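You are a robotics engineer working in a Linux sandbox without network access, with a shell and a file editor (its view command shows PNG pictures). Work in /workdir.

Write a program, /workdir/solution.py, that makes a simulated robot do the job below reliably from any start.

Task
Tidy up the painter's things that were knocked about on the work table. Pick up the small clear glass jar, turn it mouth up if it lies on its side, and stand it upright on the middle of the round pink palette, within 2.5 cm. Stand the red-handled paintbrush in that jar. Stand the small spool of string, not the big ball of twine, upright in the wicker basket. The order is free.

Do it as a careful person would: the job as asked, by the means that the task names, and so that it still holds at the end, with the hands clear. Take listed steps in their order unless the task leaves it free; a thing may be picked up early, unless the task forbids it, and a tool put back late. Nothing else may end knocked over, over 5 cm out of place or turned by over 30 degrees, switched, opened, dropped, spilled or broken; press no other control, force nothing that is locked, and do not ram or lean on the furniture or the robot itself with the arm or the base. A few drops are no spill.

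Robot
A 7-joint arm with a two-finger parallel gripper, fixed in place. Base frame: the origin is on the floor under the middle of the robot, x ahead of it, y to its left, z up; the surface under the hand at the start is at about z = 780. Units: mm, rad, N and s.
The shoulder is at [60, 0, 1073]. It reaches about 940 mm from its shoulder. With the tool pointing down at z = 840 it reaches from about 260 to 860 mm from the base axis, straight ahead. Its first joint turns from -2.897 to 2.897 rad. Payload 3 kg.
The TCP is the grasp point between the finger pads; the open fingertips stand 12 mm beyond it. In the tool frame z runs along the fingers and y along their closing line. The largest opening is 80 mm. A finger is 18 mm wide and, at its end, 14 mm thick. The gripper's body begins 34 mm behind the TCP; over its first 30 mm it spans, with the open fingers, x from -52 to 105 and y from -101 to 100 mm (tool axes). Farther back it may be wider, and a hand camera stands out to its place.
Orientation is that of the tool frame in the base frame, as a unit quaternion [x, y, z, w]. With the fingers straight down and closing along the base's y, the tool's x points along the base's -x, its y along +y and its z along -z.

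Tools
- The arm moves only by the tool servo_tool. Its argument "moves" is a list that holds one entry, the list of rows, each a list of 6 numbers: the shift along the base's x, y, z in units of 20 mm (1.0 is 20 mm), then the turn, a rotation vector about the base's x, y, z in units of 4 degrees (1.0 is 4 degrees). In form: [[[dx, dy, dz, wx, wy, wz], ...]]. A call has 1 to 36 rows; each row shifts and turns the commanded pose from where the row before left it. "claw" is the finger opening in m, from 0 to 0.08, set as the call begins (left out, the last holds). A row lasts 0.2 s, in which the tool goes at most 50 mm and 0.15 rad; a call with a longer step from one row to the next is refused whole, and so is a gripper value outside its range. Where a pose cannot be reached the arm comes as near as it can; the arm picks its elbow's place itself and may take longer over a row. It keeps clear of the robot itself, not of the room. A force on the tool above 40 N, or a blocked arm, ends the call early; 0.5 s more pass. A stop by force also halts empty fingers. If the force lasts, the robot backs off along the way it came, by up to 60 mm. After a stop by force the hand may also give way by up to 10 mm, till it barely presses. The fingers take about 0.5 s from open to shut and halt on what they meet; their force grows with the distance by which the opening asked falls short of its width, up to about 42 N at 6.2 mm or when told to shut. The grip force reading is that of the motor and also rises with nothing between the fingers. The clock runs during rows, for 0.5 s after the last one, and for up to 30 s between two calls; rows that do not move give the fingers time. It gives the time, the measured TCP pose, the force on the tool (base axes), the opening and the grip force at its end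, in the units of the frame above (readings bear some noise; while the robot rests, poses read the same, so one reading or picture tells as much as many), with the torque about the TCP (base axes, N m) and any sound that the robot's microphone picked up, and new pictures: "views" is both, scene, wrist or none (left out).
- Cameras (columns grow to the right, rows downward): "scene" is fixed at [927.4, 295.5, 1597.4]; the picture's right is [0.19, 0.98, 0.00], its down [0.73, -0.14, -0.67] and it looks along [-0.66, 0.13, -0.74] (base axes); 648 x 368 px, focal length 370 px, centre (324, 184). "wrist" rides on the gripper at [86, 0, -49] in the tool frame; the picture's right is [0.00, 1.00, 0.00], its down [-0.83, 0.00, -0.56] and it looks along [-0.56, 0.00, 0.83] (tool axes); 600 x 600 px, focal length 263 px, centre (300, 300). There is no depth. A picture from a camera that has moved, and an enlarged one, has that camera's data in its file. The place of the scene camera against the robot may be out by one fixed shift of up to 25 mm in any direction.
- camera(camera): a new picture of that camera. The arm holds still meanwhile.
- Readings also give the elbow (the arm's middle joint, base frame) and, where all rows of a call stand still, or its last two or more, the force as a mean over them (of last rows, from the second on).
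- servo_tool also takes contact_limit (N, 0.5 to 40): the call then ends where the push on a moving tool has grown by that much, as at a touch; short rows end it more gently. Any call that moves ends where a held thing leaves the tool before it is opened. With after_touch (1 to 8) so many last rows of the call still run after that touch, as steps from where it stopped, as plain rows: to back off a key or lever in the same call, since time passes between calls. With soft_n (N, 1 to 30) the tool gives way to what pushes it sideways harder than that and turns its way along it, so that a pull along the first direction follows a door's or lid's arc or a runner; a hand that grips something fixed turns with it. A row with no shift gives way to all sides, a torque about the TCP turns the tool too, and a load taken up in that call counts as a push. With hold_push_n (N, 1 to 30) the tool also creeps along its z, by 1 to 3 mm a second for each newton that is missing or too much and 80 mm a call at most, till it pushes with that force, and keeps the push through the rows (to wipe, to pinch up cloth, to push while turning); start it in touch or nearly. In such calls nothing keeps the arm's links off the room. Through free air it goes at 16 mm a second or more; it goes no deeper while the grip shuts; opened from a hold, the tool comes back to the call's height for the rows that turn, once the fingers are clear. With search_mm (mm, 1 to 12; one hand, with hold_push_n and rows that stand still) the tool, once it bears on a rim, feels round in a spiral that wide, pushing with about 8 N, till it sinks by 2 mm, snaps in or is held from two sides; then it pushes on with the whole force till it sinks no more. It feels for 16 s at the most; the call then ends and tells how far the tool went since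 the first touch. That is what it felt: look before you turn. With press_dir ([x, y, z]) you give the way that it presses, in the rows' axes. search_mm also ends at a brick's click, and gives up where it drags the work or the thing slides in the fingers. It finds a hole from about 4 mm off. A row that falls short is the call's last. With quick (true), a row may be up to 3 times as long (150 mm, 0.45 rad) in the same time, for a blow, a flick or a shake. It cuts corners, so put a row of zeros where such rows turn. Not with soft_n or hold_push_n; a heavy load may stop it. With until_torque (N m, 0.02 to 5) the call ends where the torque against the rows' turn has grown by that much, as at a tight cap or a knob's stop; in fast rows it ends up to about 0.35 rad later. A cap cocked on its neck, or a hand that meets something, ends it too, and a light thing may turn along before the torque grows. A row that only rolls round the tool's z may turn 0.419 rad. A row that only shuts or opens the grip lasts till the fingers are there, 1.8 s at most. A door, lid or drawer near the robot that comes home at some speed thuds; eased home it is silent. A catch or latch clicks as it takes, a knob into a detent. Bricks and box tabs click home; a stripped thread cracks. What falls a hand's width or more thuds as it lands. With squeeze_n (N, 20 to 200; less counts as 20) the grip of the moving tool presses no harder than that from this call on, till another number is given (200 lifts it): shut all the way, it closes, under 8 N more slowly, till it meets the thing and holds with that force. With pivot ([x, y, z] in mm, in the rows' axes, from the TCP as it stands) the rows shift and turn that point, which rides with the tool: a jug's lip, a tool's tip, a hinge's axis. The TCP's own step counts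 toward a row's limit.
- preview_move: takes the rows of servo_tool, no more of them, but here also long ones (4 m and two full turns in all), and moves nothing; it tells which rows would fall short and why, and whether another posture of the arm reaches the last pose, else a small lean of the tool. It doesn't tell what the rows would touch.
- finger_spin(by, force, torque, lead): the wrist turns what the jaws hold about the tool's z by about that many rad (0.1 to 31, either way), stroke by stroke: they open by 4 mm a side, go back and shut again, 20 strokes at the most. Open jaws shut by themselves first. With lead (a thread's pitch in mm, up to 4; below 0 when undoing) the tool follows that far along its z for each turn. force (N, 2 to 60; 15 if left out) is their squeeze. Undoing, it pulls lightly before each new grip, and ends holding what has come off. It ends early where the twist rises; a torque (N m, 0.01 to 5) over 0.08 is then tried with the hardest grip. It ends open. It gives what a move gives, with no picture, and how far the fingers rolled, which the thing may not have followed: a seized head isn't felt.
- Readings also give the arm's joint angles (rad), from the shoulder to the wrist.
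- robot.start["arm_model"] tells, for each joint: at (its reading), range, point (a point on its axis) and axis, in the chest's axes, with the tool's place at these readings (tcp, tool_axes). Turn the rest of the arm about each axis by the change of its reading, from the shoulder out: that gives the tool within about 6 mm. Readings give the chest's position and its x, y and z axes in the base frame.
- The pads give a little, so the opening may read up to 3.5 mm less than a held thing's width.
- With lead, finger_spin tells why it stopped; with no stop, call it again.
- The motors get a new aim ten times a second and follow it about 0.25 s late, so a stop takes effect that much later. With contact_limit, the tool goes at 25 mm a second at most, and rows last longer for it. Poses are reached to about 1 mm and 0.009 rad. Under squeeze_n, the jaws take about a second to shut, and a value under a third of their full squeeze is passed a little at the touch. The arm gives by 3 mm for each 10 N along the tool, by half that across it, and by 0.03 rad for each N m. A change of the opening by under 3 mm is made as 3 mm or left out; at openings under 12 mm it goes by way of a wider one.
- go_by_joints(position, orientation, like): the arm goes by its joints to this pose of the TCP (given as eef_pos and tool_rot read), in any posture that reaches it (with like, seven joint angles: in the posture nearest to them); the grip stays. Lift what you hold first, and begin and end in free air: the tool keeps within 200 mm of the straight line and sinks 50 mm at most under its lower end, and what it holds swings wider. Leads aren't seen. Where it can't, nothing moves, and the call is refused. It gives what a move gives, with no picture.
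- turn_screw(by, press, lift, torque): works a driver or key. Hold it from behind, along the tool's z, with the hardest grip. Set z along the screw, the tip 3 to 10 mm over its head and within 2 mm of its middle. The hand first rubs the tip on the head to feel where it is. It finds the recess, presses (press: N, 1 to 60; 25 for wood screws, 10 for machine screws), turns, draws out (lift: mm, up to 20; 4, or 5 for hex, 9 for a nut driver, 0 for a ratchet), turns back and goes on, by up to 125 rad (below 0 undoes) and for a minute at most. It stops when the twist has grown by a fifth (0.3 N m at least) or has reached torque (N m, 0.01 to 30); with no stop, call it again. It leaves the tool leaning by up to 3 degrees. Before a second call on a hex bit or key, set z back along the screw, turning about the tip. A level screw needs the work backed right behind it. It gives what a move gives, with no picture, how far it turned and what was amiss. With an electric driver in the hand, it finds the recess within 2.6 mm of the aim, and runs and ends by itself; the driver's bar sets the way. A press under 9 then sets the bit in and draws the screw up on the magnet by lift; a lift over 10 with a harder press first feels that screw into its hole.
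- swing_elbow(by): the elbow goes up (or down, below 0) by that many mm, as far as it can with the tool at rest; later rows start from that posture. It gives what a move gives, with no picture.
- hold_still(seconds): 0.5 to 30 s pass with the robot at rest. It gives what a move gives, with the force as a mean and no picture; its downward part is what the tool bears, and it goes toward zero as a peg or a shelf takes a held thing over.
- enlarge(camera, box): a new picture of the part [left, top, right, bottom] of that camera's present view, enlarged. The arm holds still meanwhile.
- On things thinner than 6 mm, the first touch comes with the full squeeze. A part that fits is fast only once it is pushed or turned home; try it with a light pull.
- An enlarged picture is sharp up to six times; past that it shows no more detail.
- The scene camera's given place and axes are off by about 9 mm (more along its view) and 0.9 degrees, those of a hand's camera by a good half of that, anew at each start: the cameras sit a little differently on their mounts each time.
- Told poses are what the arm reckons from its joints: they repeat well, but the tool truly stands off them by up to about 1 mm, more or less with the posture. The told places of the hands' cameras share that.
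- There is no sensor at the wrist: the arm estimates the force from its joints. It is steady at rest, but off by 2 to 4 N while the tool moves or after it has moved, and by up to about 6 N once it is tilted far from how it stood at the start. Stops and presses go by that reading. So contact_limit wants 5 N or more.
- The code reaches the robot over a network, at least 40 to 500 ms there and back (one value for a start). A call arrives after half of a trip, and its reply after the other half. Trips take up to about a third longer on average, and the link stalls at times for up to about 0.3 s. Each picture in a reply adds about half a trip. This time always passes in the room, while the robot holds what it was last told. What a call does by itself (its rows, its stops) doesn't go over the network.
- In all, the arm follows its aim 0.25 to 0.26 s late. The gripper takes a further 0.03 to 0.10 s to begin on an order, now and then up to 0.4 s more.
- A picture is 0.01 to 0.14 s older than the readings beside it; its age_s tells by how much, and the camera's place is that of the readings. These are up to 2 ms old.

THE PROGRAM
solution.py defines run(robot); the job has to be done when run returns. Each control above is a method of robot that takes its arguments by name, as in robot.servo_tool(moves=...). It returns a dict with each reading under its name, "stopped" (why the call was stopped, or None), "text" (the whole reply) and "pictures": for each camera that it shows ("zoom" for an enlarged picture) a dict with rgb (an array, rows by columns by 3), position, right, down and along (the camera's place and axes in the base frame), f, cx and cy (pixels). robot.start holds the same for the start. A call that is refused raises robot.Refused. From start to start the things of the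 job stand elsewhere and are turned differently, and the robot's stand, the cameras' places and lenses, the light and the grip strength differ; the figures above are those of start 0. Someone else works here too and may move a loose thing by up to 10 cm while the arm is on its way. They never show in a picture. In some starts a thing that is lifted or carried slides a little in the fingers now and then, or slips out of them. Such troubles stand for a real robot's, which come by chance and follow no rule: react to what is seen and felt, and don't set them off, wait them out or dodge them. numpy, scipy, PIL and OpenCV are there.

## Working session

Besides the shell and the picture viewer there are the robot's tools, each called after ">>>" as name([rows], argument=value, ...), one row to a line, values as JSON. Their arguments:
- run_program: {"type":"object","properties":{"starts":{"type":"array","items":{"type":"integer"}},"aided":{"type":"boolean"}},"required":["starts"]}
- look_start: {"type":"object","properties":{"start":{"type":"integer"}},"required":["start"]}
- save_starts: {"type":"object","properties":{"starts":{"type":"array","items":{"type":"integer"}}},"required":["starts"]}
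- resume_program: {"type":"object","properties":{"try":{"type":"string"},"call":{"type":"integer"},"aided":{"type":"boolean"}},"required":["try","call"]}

Start 0 reads:
clock: 0.0
eef_pos: [109.8, 470.9, 1190.9]
tool_rot: [-0.001, 1.0, 0.001, 0.0]
contact_force: [0.0, 0.0, 0.0]
moment: [0.0, 0.0, 0.0]
width: 80.0
finger_force: 0.0
joint angles: [1.255, -0.284, 0.185, 2.066, 0.052, 1.353, 1.421]
elbow: [41.9, -6.1, 1398.9]
chest position: [0.1, 0.2, 1073.1]
chest axes: [[1.0, 0.0, 0.0], [0.0, 1.0, 0.0], [0.0, 0.0, 1.0]]
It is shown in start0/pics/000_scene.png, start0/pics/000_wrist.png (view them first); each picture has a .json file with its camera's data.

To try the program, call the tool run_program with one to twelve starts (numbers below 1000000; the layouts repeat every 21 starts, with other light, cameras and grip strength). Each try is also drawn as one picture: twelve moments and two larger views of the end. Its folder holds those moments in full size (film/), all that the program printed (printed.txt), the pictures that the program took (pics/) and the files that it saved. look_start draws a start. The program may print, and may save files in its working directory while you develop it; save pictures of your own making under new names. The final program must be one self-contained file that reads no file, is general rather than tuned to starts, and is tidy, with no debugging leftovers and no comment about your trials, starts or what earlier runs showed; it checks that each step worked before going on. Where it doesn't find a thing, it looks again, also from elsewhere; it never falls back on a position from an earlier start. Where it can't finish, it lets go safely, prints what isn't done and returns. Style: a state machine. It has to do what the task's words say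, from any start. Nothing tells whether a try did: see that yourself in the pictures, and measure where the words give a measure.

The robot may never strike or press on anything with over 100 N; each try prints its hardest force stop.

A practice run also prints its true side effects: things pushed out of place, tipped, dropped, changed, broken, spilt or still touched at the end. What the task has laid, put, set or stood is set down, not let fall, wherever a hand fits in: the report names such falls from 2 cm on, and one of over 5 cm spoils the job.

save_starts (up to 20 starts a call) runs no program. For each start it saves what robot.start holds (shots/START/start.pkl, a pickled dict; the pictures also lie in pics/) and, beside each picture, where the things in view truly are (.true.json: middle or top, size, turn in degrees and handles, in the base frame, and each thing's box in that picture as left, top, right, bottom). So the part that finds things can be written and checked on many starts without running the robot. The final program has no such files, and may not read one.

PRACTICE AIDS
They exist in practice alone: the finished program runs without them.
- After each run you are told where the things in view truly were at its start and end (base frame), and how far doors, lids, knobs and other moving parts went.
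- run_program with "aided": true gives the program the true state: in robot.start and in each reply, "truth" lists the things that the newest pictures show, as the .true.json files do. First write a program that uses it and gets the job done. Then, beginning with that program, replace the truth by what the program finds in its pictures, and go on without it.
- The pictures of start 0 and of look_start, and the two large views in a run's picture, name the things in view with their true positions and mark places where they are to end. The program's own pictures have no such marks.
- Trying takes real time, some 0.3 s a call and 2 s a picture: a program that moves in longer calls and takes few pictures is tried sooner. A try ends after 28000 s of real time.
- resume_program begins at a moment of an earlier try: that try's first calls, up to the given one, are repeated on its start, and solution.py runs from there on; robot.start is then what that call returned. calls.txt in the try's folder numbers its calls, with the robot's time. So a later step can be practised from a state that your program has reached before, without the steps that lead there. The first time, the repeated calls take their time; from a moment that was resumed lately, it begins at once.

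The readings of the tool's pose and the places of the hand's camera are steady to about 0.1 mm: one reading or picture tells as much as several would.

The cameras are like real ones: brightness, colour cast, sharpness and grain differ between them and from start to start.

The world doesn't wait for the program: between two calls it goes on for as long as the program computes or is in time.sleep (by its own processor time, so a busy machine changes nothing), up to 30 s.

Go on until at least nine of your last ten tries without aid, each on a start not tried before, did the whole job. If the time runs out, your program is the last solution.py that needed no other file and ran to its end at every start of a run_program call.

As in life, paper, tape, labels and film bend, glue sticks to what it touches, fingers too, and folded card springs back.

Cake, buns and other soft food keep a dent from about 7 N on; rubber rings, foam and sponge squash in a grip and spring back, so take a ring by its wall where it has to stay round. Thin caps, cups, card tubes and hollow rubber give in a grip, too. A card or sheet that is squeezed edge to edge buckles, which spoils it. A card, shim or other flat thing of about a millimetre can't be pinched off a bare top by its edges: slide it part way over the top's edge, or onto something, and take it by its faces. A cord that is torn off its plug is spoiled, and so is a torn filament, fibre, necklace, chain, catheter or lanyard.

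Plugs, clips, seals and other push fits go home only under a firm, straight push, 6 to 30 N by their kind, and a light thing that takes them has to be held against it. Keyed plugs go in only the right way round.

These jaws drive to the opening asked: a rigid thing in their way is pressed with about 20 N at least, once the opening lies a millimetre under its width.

```bash
cd /workdir; ls -laR . | head -50; cat start0/pics/*.json; nproc; free -g; python3 -c "import cv2, scipy, numpy; print(cv2.__version__, scipy.__version__, numpy.__version__)"; pip list 2>/dev/null
```

```text
.:
total 16
drwxr-xr-x  4 agent agent 4096 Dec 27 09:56 .
drwxr-xr-x 22 root  root  4096 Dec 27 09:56 ..
drwxr-xr-x  2 agent agent 4096 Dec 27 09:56 pics
drwxr-xr-x  3 agent agent 4096 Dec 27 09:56 start0

./pics:
total 8
drwxr-xr-x 2 agent agent 4096 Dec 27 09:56 .
drwxr-xr-x 4 agent agent 4096 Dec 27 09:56 ..

./start0:
total 12
drwxr-xr-x 3 agent agent 4096 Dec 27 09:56 .
drwxr-xr-x 4 agent agent 4096 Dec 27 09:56 ..
drwxr-xr-x 2 agent agent 4096 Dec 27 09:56 pics

./start0/pics:
total 1032
drwxr-xr-x 2 agent agent   4096 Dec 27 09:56 .
drwxr-xr-x 3 agent agent   4096 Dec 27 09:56 ..
-rw-r--r-- 1 agent agent    195 Jan  1  1970 000_scene.json
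-rw-r--r-- 1 agent agent 460929 Jan  1  1970 000_scene.png
-rw-r--r-- 1 agent agent    192 Jan  1  1970 000_wrist.json
-rw-r--r-- 1 agent agent 574740 Jan  1  1970 000_wrist.png
{"position": [927.4, 295.5, 1597.4], "right": [0.1906, 0.9817, 0.0], "down": [0.7308, -0.1419, -0.6677], "along": [-0.6555, 0.1272, -0.7444], "f": 369.7, "cx": 324.0, "cy": 184.0, "age_s": 0.025}{"position": [23.6, 471.3, 1239.9], "right": [-0.0007, 1.0, 0.0011], "down": [0.8261, 0.0001, 0.5636], "along": [0.5636, 0.0013, -0.8261], "f": 263.0, "cx": 300.0, "cy": 300.0, "age_s": 0.018}2
               total        used        free      shared  buff/cache   available
Mem:               3           0           3           0           0           3
Swap:              0           0           0
4.12.0 1.16.1 2.3.5
```

View /workdir/start0/pics/000_scene.png

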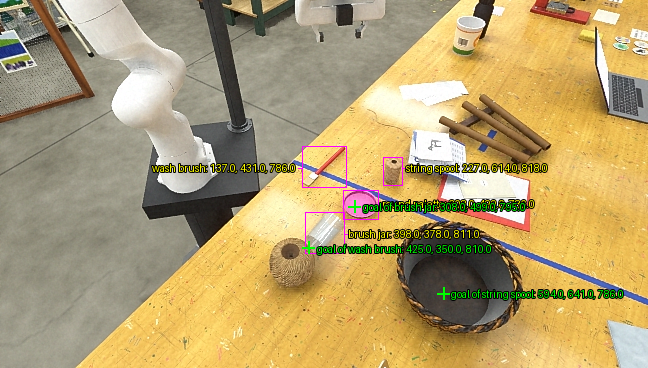

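View /workdir/start0/pics/000_wrist.png

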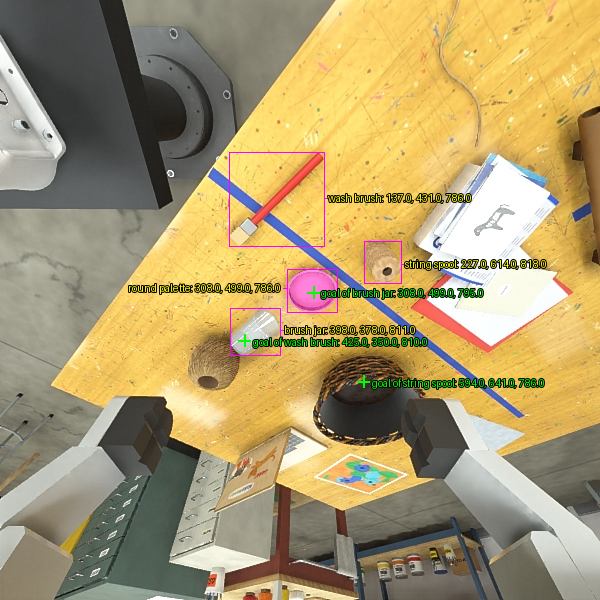

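>>> save_starts(starts=[0,1,2,3,4,5,6,7,8,9,10,11,12,13,14,15,16,17,18,19])

```text
shots/0: start.pkl, pics/000_scene.true.json, pics/000_wrist.true.json
shots/1: start.pkl, pics/000_scene.true.json, pics/000_wrist.true.json
shots/2: start.pkl, pics/000_scene.true.json, pics/000_wrist.true.json
shots/3: start.pkl, pics/000_scene.true.json, pics/000_wrist.true.json
shots/4: start.pkl, pics/000_scene.true.json, pics/000_wrist.true.json
shots/5: start.pkl, pics/000_scene.true.json, pics/000_wrist.true.json
shots/6: start.pkl, pics/000_scene.true.json, pics/000_wrist.true.json
shots/7: start.pkl, pics/000_scene.true.json, pics/000_wrist.true.json
shots/8: start.pkl, pics/000_scene.true.json, pics/000_wrist.true.json
start 9: the simulator could not run this start; take another
shots/10: start.pkl, pics/000_scene.true.json, pics/000_wrist.true.json
shots/11: start.pkl, pics/000_scene.true.json, pics/000_wrist.true.json
shots/12: start.pkl, pics/000_scene.true.json, pics/000_wrist.true.json
shots/13: start.pkl, pics/000_scene.true.json, pics/000_wrist.true.json
shots/14: start.pkl, pics/000_scene.true.json, pics/000_wrist.true.json
shots/15: start.pkl, pics/000_scene.true.json, pics/000_wrist.true.json
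shots/16: start.pkl, pics/000_scene.true.json, pics/000_wrist.true.json
shots/17: start.pkl, pics/000_scene.true.json, pics/000_wrist.true.json
shots/18: start.pkl, pics/000_scene.true.json, pics/000_wrist.true.json
shots/19: start.pkl, pics/000_scene.true.json, pics/000_wrist.true.json
```

```bash
cd /workdir; ls -R shots/0; cat shots/0/pics/000_scene.true.json; echo; cat shots/0/pics/000_wrist.true.json; python3 -c "
import pickle
d=pickle.load(open('shots/0/start.pkl','rb'))
for k,v in d.items():
    if k=='pictures':
        for c,p in v.items(): print(c,{a:(b if a!='rgb' else b.shape) for a,b in p.items()})
    else: print(k,':',v)
"
```

```text
shots/0:
pics
start.pkl

shots/0/pics:
000_scene.json
000_scene.png
000_scene.true.json
000_wrist.json
000_wrist.png
000_wrist.true.json
{"time_s": 0.0, "things": [{"name": "brush jar", "centre": [398.0, 378.0, 811.0], "size": [64.0, 64.0, 85.0], "yaw": -140.0, "tilt": 89, "foot_top_z": [770.0, 853.0], "box": [305, 212, 344, 253]}, {"name": "round palette", "centre": [308.0, 499.0, 786.0], "size": [100.0, 100.0, 12.0], "yaw": 6.0, "tilt": 0, "foot_top_z": [780.0, 792.0], "box": [343, 190, 378, 219]}, {"name": "string spool", "centre": [227.0, 614.0, 818.0], "size": [46.0, 46.0, 76.0], "yaw": 28.0, "tilt": 0, "foot_top_z": [780.0, 856.0], "box": [383, 157, 402, 185]}, {"name": "wicker basket", "top": [594.0, 641.0, 786.0], "size": [130.0, 130.0], "yaw": -31.0}, {"name": "wash brush", "centre": [137.0, 431.0, 786.0], "size": [200.0, 26.0, 12.0], "yaw": -48.0, "tilt": 0, "foot_top_z": [780.0, 792.0], "box": [302, 146, 346, 187]}, {"name": "wash brush jar", "top": [425.0, 350.0, 810.0], "size": [41.0, 41.0], "yaw": -140.0}]}
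{"time_s": 0.0, "things": [{"name": "brush jar", "centre": [398.0, 378.0, 811.0], "size": [64.0, 64.0, 85.0], "yaw": -140.0, "tilt": 89, "foot_top_z": [770.0, 853.0], "box": [230, 308, 280, 355]}, {"name": "round palette", "centre": [308.0, 499.0, 786.0], "size": [100.0, 100.0, 12.0], "yaw": 6.0, "tilt": 0, "foot_top_z": [780.0, 792.0], "box": [287, 269, 337, 312]}, {"name": "string spool", "centre": [227.0, 614.0, 818.0], "size": [46.0, 46.0, 76.0], "yaw": 28.0, "tilt": 0, "foot_top_z": [780.0, 856.0], "box": [364, 241, 401, 283]}, {"name": "wicker basket", "top": [594.0, 641.0, 786.0], "size": [130.0, 130.0], "yaw": -31.0}, {"name": "wash brush", "centre": [137.0, 431.0, 786.0], "size": [200.0, 26.0, 12.0], "yaw": -48.0, "tilt": 0, "foot_top_z": [780.0, 792.0], "box": [229, 152, 324, 246]}, {"name": "wash brush jar", "top": [425.0, 350.0, 810.0], "size": [41.0, 41.0], "yaw": -140.0}]}stopped : None
text : clock: 0.0
eef_pos: [109.8, 470.9, 1190.9]
tool_rot: [-0.001, 1.0, 0.001, 0.0]
contact_force: [0.0, 0.0, 0.0]
moment: [0.0, 0.0, 0.0]
width: 80.0
finger_force: 0.0
joint angles: [1.255, -0.284, 0.185, 2.066, 0.052, 1.353, 1.421]
elbow: [41.9, -6.1, 1398.9]
chest position: [0.1, 0.2, 1073.1]
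chest axes: [[1.0, 0.0, 0.0], [0.0, 1.0, 0.0], [0.0, 0.0, 1.0]]
clock : 0.0
eef_pos : [109.8, 470.9, 1190.9]
tool_rot : [-0.001, 1.0, 0.001, 0.0]
contact_force : [0.0, 0.0, 0.0]
moment : [0.0, 0.0, 0.0]
width : 80.0
finger_force : 0.0
joint angles : [1.255, -0.284, 0.185, 2.066, 0.052, 1.353, 1.421]
elbow : [41.9, -6.1, 1398.9]
chest position : [0.1, 0.2, 1073.1]
chest axes : [[1.0, 0.0, 0.0], [0.0, 1.0, 0.0], [0.0, 0.0, 1.0]]
scene {'position': array([ 927.4,  295.5, 1597.4]), 'right': array([0.1906, 0.9817, 0.    ]), 'down': array([ 0.7308, -0.1419, -0.6677]), 'along': array([-0.6555,  0.1272, -0.7444]), 'f': 369.7, 'cx': 324.0, 'cy': 184.0, 'age_s': 0.025, 'rgb': (368, 648, 3)}
wrist {'position': array([  23.6,  471.3, 1239.9]), 'right': array([-7.0e-04,  1.0e+00,  1.1e-03]), 'down': array([8.261e-01, 1.000e-04, 5.636e-01]), 'along': array([ 0.5636,  0.0013, -0.8261]), 'f': 263.0, 'cx': 300.0, 'cy': 300.0, 'age_s': 0.018, 'rgb': (600, 600, 3)}
arm_model : {'at': [1.25507, -0.28431, 0.18466, 2.06577, 0.05271, 1.35315, 1.41983], 'range': [[-2.86234, 2.86234], [-1.72788, 1.72788], [-2.86234, 2.86234], [0.10472, 3.03687], [-2.86234, 2.86234], [-0.57596, 3.12414], [-3.64774, 2.07694]], 'point': [[60.0, 0.0, 0.0], [60.0, 0.0, 0.0], [32.5, -84.2, 303.3], [42.3, -5.5, 326.1], [96.5, 383.5, 324.6], [96.5, 383.5, 324.6], [109.6, 470.8, 217.8]], 'axis': [[0.0, 0.0, 1.0], [-0.9506, 0.3106, 0.0], [-0.0871, -0.2666, 0.9599], [-0.9891, 0.1377, -0.0515], [0.1456, 0.9661, -0.2134], [-0.9888, 0.149, -0.0001], [0.0005, 0.0025, -1.0]], 'slides': [False, False, False, False, False, False, False], 'tcp': [109.7, 471.0, 117.8], 'tool_axes': [[-1.0, -0.0013, -0.0005], [-0.0013, 1.0, 0.0025], [0.0005, 0.0025, -1.0]]}
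```

>>> save_starts(starts=[20,21,22,23,24,25,26,27,28,29,30,31,32,33,34,35,36,37,38,39])

```text
shots/20: start.pkl, pics/000_scene.true.json, pics/000_wrist.true.json
shots/21: start.pkl, pics/000_scene.true.json, pics/000_wrist.true.json
shots/22: start.pkl, pics/000_scene.true.json, pics/000_wrist.true.json
shots/23: start.pkl, pics/000_scene.true.json, pics/000_wrist.true.json
shots/24: start.pkl, pics/000_scene.true.json, pics/000_wrist.true.json
shots/25: start.pkl, pics/000_scene.true.json, pics/000_wrist.true.json
shots/26: start.pkl, pics/000_scene.true.json, pics/000_wrist.true.json
shots/27: start.pkl, pics/000_scene.true.json, pics/000_wrist.true.json
shots/28: start.pkl, pics/000_scene.true.json, pics/000_wrist.true.json
shots/29: start.pkl, pics/000_scene.true.json, pics/000_wrist.true.json
start 30: the simulator could not run this start; take another
shots/31: start.pkl, pics/000_scene.true.json, pics/000_wrist.true.json
shots/32: start.pkl, pics/000_scene.true.json, pics/000_wrist.true.json
shots/33: start.pkl, pics/000_scene.true.json, pics/000_wrist.true.json
shots/34: start.pkl, pics/000_scene.true.json, pics/000_wrist.true.json
shots/35: start.pkl, pics/000_scene.true.json, pics/000_wrist.true.json
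shots/36: start.pkl, pics/000_scene.true.json, pics/000_wrist.true.json
shots/37: start.pkl, pics/000_scene.true.json, pics/000_wrist.true.json
shots/38: start.pkl, pics/000_scene.true.json, pics/000_wrist.true.json
shots/39: start.pkl, pics/000_scene.true.json, pics/000_wrist.true.json
```

```bash
cd /workdir; mkdir -p dev; cat > dev/lib.py <<'E'
import pickle, json, os, numpy as np, cv2
def load(s):
    d=pickle.load(open(f'/workdir/shots/{s}/start.pkl','rb'))
    t={}
    for c in ('scene','wrist'):
        for x in json.load(open(f'/workdir/shots/{s}/pics/000_{c}.true.json'))['things']:
            t.setdefault(x['name'],x)
    return d,t
def starts():
    return sorted(int(x) for x in os.listdir('/workdir/shots'))
def save(p,rgb):
    cv2.imwrite(p,cv2.cvtColor(np.ascontiguousarray(rgb),cv2.COLOR_RGB2BGR))
def grid(ims,n):
    h=max(i.shape[0] for i in ims); w=max(i.shape[1] for i in ims)
    rows=(len(ims)+n-1)//n
    g=np.zeros((rows*h,n*w,3),np.uint8)
    for k,i in enumerate(ims):
        g[k//n*h:k//n*h+i.shape[0],k%n*w:k%n*w+i.shape[1]]=i
    return g
E
python3 -c "
import sys; sys.path.insert(0,'dev')
from lib import *
for s in starts():
    d,t=load(s)
    print(s,'eef',d['eef_pos'],'sh',d['arm_model']['point'][0],d['chest position'][2],d['joint angles'],'cam',d['pictures']['scene']['position'],d['pictures']['scene']['f'],d['pictures']['wrist']['f'])
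    if s<22:
      for n,x in t.items(): print('    ',n,x.get('centre',x.get('top')),x['size'],x['yaw'],x.get('tilt'),x.get('foot_top_z'))
S=[s for s in starts() if s<21]
for k in range(0,len(S),9):
    ims=[]
    for s in S[k:k+9]:
        im=load(s)[0]['pictures']['scene']['rgb'].copy(); cv2.putText(im,str(s),(10,30),0,1,(255,0,0),2); ims.append(im)
    save(f'dev/sc{k}.png',grid(ims,3))
    ims=[]
    for s in S[k:k+9]:
        im=load(s)[0]['pictures']['wrist']['rgb'].copy(); cv2.putText(im,str(s),(10,30),0,1,(255,0,0),2); ims.append(im)
    save(f'dev/wr{k}.png',grid(ims,3))
"
```

```text
0 eef [109.8, 470.9, 1190.9] sh [60.0, 0.0, 0.0] 1073.1 [1.255, -0.284, 0.185, 2.066, 0.052, 1.353, 1.421] cam [ 927.4  295.5 1597.4] 369.7 263.0
     brush jar [398.0, 378.0, 811.0] [64.0, 64.0, 85.0] -140.0 89 [770.0, 853.0]
     round palette [308.0, 499.0, 786.0] [100.0, 100.0, 12.0] 6.0 0 [780.0, 792.0]
     string spool [227.0, 614.0, 818.0] [46.0, 46.0, 76.0] 28.0 0 [780.0, 856.0]
     wicker basket [594.0, 641.0, 786.0] [130.0, 130.0] -31.0 None None
     wash brush [137.0, 431.0, 786.0] [200.0, 26.0, 12.0] -48.0 0 [780.0, 792.0]
     wash brush jar [425.0, 350.0, 810.0] [41.0, 41.0] -140.0 None None
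1 eef [246.4, 417.9, 1166.5] sh [60.0, 0.0, 0.0] 1072.9 [1.23, -0.325, -0.07, 2.171, -0.023, 1.295, 1.171] cam [  -3.8  880.9 1608.8] 494.8 263.0
     brush jar [434.0, 343.0, 811.0] [64.0, 64.0, 85.0] -140.0 89 [770.0, 853.0]
     round palette [260.0, 446.0, 786.0] [100.0, 100.0, 12.0] -103.0 0 [780.0, 792.0]
     string spool [361.0, 560.0, 818.0] [46.0, 46.0, 76.0] -178.0 0 [780.0, 856.0]
     wicker basket [657.0, 633.0, 786.0] [130.0, 130.0] 75.0 None None
     wash brush [291.0, 197.0, 786.0] [200.0, 26.0, 12.0] -44.0 0 [780.0, 792.0]
     wash brush jar [461.0, 315.0, 810.0] [41.0, 41.0] -140.0 None None
2 eef [118.8, 534.8, 1181.6] sh [60.0, 0.0, 0.0] 1073.0 [1.332, -0.08, 0.124, 1.878, 0.01, 1.342, 1.452] cam [1044.8   78.7 1973.5] 505.5 263.0
     brush jar [469.0, 378.0, 811.0] [64.0, 64.0, 85.0] -140.0 89 [770.0, 853.0]
     round palette [378.0, 320.0, 786.0] [100.0, 100.0, 12.0] -65.0 0 [780.0, 792.0]
     string spool [168.0, 355.0, 818.0] [46.0, 46.0, 76.0] -47.0 0 [780.0, 856.0]
     wicker basket [629.0, 631.0, 786.0] [130.0, 130.0] -35.0 None None
     wash brush [127.0, 482.0, 786.0] [200.0, 26.0, 12.0] 56.0 0 [780.0, 792.0]
     wash brush jar [496.0, 350.0, 810.0] [41.0, 41.0] -140.0 None NoneTraceback (most recent call last):
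  File "<string>", line 8, in <module>
    for n,x in t.items(): print('    ',n,x.get('centre',x.get('top')),x['size'],x['yaw'],x.get('tilt'),x.get('foot_top_z'))
                                                                      ~^^^^^^^^
KeyError: 'size'
```

```bash
cd /workdir; python3 -c "
import sys; sys.path.insert(0,'dev')
from lib import *
for s in starts():
    d,t=load(s)
    print(s,'eef',d['eef_pos'],d['chest position'][2],'cam',d['pictures']['scene']['position'],d['pictures']['scene']['f'],d['pictures']['wrist']['f'])
    if 2<s<23:
      print('    ',' | '.join(f\"{n.split()[-1]} {[int(v) for v in x.get('centre',x.get('top',[]))]} {x.get('yaw')} t{x.get('tilt')}\" for n,x in t.items()))
      for n,x in t.items():
         if 'size' not in x: print(x)
sz={}
for s in starts():
    for n,x in load(s)[1].items(): sz.setdefault(n,set()).add(str(x.get('size')))
print(sz)
S=[s for s in starts() if s<21]
for k in range(0,len(S),9):
    ims=[]
    for s in S[k:k+9]:
        im=load(s)[0]['pictures']['scene']['rgb'].copy(); cv2.putText(im,str(s),(10,30),0,1,(255,0,0),2); ims.append(im)
    save(f'dev/sc{k}.png',grid(ims,3))
    ims=[]
    for s in S[k:k+9]:
        im=load(s)[0]['pictures']['wrist']['rgb'].copy(); cv2.putText(im,str(s),(10,30),0,1,(255,0,0),2); ims.append(im)
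    save(f'dev/wr{k}.png',grid(ims,3))
"
```

```text
0 eef [109.8, 470.9, 1190.9] 1073.1 cam [ 927.4  295.5 1597.4] 369.7 263.0
1 eef [246.4, 417.9, 1166.5] 1072.9 cam [  -3.8  880.9 1608.8] 494.8 263.0
2 eef [118.8, 534.8, 1181.6] 1073.0 cam [1044.8   78.7 1973.5] 505.5 263.0
3 eef [434.9, 43.9, 1181.5] 1072.9 cam [1202.4 -166.9 1625.1] 330.7 263.0
     jar [549, -64, 811] 175.0 t89 | palette [491, 259, 786] 179.0 t0 | spool [329, 474, 818] -59.0 t0 | basket [911, -13, 786] 101.0 tNone | brush [380, -7, 786] 175.0 t0 | jar [548, -103, 810] 175.0 tNone | ball [540, -186, 829] 90.0 t0
4 eef [359.6, -139.3, 1121.1] 1073.0 cam [ 333.8  631.  1710.2] 449.4 263.0
     jar [481, -14, 811] 4.0 t89 | palette [517, 239, 786] -16.0 t0 | spool [338, 304, 818] -31.0 t0 | basket [869, 56, 786] -20.0 tNone | brush [423, 66, 786] 26.0 t0 | jar [481, -52, 810] 4.0 tNone | ball [490, -136, 829] 90.0 t0
5 eef [385.9, -30.9, 1172.2] 1073.0 cam [1095.3  -97.5 1716.6] 496.2 263.0
     jar [378, -399, 811] 130.0 t89 | palette [523, -224, 786] -2.0 t0 | spool [595, 133, 818] 154.0 t0 | basket [668, -565, 786] -121.0 tNone | brush [445, -300, 786] -46.0 t0 | jar [350, -425, 810] 130.0 tNone
6 eef [491.8, -180.5, 1160.0] 1073.0 cam [ 568.4  742.9 1589. ] 480.7 263.0
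     jar [499, -64, 811] 175.0 t89 | palette [523, 79, 786] 3.0 t0 | spool [462, 307, 818] 175.0 t0 | basket [965, 14, 786] -2.0 tNone | brush [369, -14, 786] -110.0 t0 | jar [498, -103, 810] 175.0 tNone | ball [490, -186, 829] 90.0 t0
7 eef [430.7, -105.4, 1189.7] 1073.0 cam [1295.2 -649.9 1678. ] 505.5 263.0
     jar [499, -14, 811] 175.0 t89 | palette [602, 83, 786] -134.0 t0 | spool [365, 336, 818] 11.0 t0 | basket [895, 5, 786] 96.0 tNone | brush [348, 209, 786] -148.0 t0 | jar [498, -53, 810] 175.0 tNone | ball [490, -136, 829] 90.0 t0
8 eef [312.9, 370.6, 1100.3] 1073.0 cam [-273.7  858.8 1644.4] 422.7 263.0
     jar [434, 414, 811] -140.0 t89 | palette [356, 509, 786] 142.0 t0 | spool [209, 386, 818] -177.0 t0 | basket [654, 607, 786] 115.0 tNone | brush [83, 510, 786] 121.0 t0 | jar [461, 386, 810] -140.0 tNone | ball [514, 321, 829] 135.0 t0
10 eef [-41.2, 449.5, 1161.1] 1073.0 cam [1043.9  638.1 1482.8] 423.7 263.0
     jar [344, 292, 811] 64.0 t89 | palette [354, 519, 786] 0.0 t0 | spool [125, 614, 818] -23.0 t0 | basket [538, 696, 786] -45.0 tNone | brush [35, 537, 786] 134.0 t0 | jar [379, 277, 810] 64.0 tNone | offcut [-31, 681, 782] None tNone
{'name': 'twine offcut', 'centre': [-31.0, 681.0, 782.0], 'corners': [[-119.0, 634.0, 782.0], [58.0, 734.0, 782.0], [58.0, 734.0, 782.0], [-119.0, 634.0, 782.0]], 'top_z': 782.0, 'box': [431, 157, 463, 194]}
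11 eef [334.7, 360.5, 1180.9] 1072.9 cam [ 657.6 -196.7 1615.3] 505.5 263.0
     jar [527, 313, 823] 135.0 t0 | palette [397, 476, 786] 15.0 t0 | spool [74, 465, 818] 20.0 t0 | basket [679, 584, 786] 167.0 tNone | brush [246, 455, 786] -175.0 t0 | ball [583, 250, 829] 138.0 t0
12 eef [392.7, 312.5, 1129.7] 1073.0 cam [1241.5   61.2 1618. ] 339.4 263.0
     jar [499, 186, 811] 175.0 t89 | palette [474, 406, 786] -65.0 t0 | spool [433, 647, 818] -76.0 t0 | basket [919, 166, 786] 160.0 tNone | brush [332, 442, 786] -107.0 t0 | jar [498, 147, 810] 175.0 tNone | ball [490, 64, 829] 90.0 t0
13 eef [93.4, 458.8, 1145.6] 1073.2 cam [ 968.5 -170.  1860.6] 505.5 263.0
     jar [468, 374, 811] -143.0 t89 | palette [356, 516, 786] -127.0 t0 | spool [114, 508, 818] -124.0 t0 | basket [648, 552, 786] -43.0 tNone | brush [370, 353, 786] -125.0 t0 | jar [495, 347, 810] -143.0 tNone | offcut [40, 681, 782] None tNone
{'name': 'twine offcut', 'centre': [40.0, 681.0, 782.0], 'corners': [[-49.0, 634.0, 782.0], [129.0, 734.0, 782.0], [129.0, 734.0, 782.0], [-49.0, 634.0, 782.0]], 'top_z': 782.0, 'box': [287, 132, 346, 145]}
14 eef [454.1, 303.7, 1131.4] 1072.8 cam [1101.   581.8 1555.8] 349.6 263.0
     jar [505, 343, 811] -140.0 t89 | palette [440, 532, 786] 144.0 t0 | spool [56, 480, 818] -129.0 t0 | basket [738, 482, 786] 141.0 tNone | brush [342, 216, 786] -40.0 t0 | jar [531, 315, 810] -140.0 tNone | ball [584, 250, 829] 135.0 t0
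15 eef [398.0, -20.0, 1190.6] 1073.0 cam [ 591.4  757.4 1754.5] 505.5 263.0
     jar [484, 213, 819] 56.0 t75 | palette [465, 272, 786] -174.0 t0 | spool [294, 403, 818] -159.0 t0 | basket [925, 237, 786] 40.0 tNone | brush [301, 181, 786] 61.0 t0 | jar [485, 176, 810] 56.0 tNone | ball [490, 67, 829] 91.0 t0
16 eef [315.3, 265.5, 1147.5] 1073.0 cam [1118.3  467.9 1564. ] 382.0 263.0
     jar [469, 307, 811] -140.0 t89 | palette [150, 479, 786] 114.0 t0 | spool [6, 667, 818] 132.0 t0 | basket [750, 585, 786] -135.0 tNone | brush [221, 374, 786] 62.0 t0 | jar [496, 280, 810] -140.0 tNone | ball [549, 215, 829] 135.0 t0
17 eef [276.1, 398.8, 1179.0] 1073.2 cam [1057.   194.1 1422.6] 435.2 263.0
     jar [434, 343, 811] -140.0 t89 | palette [375, 473, 786] 21.0 t0 | spool [325, 585, 818] -127.0 t0 | basket [614, 600, 786] -146.0 tNone | brush [65, 380, 786] -44.0 t0 | jar [461, 315, 810] -140.0 tNone | ball [514, 250, 829] 135.0 t0
18 eef [313.1, 343.9, 1157.4] 1072.9 cam [1154.5  -98.1 1622.3] 331.2 263.0
     jar [499, 86, 811] 175.0 t89 | palette [512, 208, 786] 130.0 t0 | spool [402, 661, 818] -87.0 t0 | basket [873, 108, 786] -49.0 tNone | brush [281, 479, 786] -93.0 t0 | jar [498, 47, 810] 175.0 tNone
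19 eef [302.3, 379.8, 1125.5] 1073.0 cam [ -10.8 1021.9 1542.8] 478.1 263.0
     jar [374, 405, 818] -169.0 t78 | palette [319, 448, 786] -75.0 t0 | spool [235, 626, 818] 35.0 t0 | basket [587, 675, 786] 56.0 tNone | brush [193, 426, 786] -51.0 t0 | jar [400, 377, 810] -169.0 tNone | ball [475, 288, 829] 136.0 t0
20 eef [384.0, 110.2, 1123.0] 1072.9 cam [ 668.4 -194.2 1513. ] 505.5 263.0
     jar [469, 378, 811] -140.0 t89 | palette [309, 400, 786] 26.0 t0 | spool [231, 489, 818] -15.0 t0 | basket [629, 645, 786] -99.0 tNone | brush [371, 209, 786] -26.0 t0 | jar [496, 350, 810] -140.0 tNone | ball [549, 285, 829] 135.0 t0
21 eef [318.6, 459.9, 1113.6] 1073.0 cam [1000.7  577.4 1556.2] 371.5 263.0
     jar [398, 378, 811] -140.0 t89 | palette [308, 499, 786] 6.0 t0 | spool [227, 614, 818] 28.0 t0 | basket [594, 641, 786] -30.0 tNone | brush [137, 431, 786] -48.0 t0 | jar [425, 350, 810] -140.0 tNone | ball [478, 285, 829] 135.0 t0
22 eef [257.0, 385.5, 1200.6] 1073.0 cam [1043.   629.8 1578.5] 343.5 263.0
     jar [434, 343, 811] -140.0 t89 | palette [260, 446, 786] -103.0 t0 | spool [361, 560, 818] -178.0 t0 | basket [657, 633, 786] 75.0 tNone | brush [291, 197, 786] -44.0 t0 | jar [461, 315, 810] -140.0 tNone
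23 eef [438.4, 180.4, 1193.2] 1073.0 cam [-207.4  735.  1635.5] 429.7 263.0
24 eef [507.3, 180.0, 1180.5] 1072.9 cam [ 132.6 -872.5 1716.3] 505.5 263.0
25 eef [526.4, 16.4, 1159.8] 1073.0 cam [1245.4 -151.7 1489.1] 350.1 263.0
26 eef [343.8, -291.7, 1168.1] 1073.0 cam [ 697.1 -909.2 1611.4] 329.4 263.0
27 eef [468.6, 286.9, 1152.8] 1073.1 cam [ 958.2 -496.  1588.1] 445.4 263.0
28 eef [498.9, -38.3, 1184.4] 1073.1 cam [ 127.5  594.6 1668.7] 435.9 263.0
29 eef [328.8, 353.6, 1127.1] 1073.0 cam [-319.7  940.  1544.3] 434.8 263.0
31 eef [287.3, 360.9, 1152.9] 1072.9 cam [ -98.7 1110.6 1513.7] 420.7 263.0
32 eef [520.9, 9.3, 1185.0] 1073.0 cam [1214.3  407.6 1483. ] 391.0 263.0
33 eef [267.8, 457.1, 1153.1] 1073.2 cam [1349.4  309.9 1551.3] 362.1 263.0
34 eef [406.4, 100.6, 1120.9] 1073.0 cam [  90.9 1105.5 1467. ] 505.5 263.0
35 eef [435.8, 253.2, 1167.2] 1072.9 cam [-207.7  945.8 2041.3] 505.5 263.0
36 eef [438.3, 181.2, 1145.6] 1073.0 cam [ 589.3 -408.  1694.9] 505.5 263.0
37 eef [38.9, 398.7, 1107.1] 1073.2 cam [ 737.2   -7.6 1702.7] 480.7 263.0
38 eef [422.2, 215.3, 1096.4] 1073.0 cam [1061.3  541.8 1508.2] 420.5 263.0
39 eef [335.4, 254.2, 1166.8] 1073.1 cam [ 881.  -305.5 1653.2] 326.3 263.0
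{'brush jar': {'[64.0, 64.0, 85.0]'}, 'round palette': {'[100.0, 100.0, 12.0]'}, 'string spool': {'[46.0, 46.0, 76.0]'}, 'wicker basket': {'[130.0, 130.0]'}, 'wash brush': {'[200.0, 26.0, 12.0]'}, 'wash brush jar': {'[41.0, 41.0]'}, 'twine offcut': {'None'}, 'card set': {'[125.0, 100.0, 3.0]'}, 'twine ball': {'[108.0, 108.0, 98.0]'}, 'paperback book': {'[135.0, 100.0, 34.0]'}, 'class timetable': {'None'}}
```

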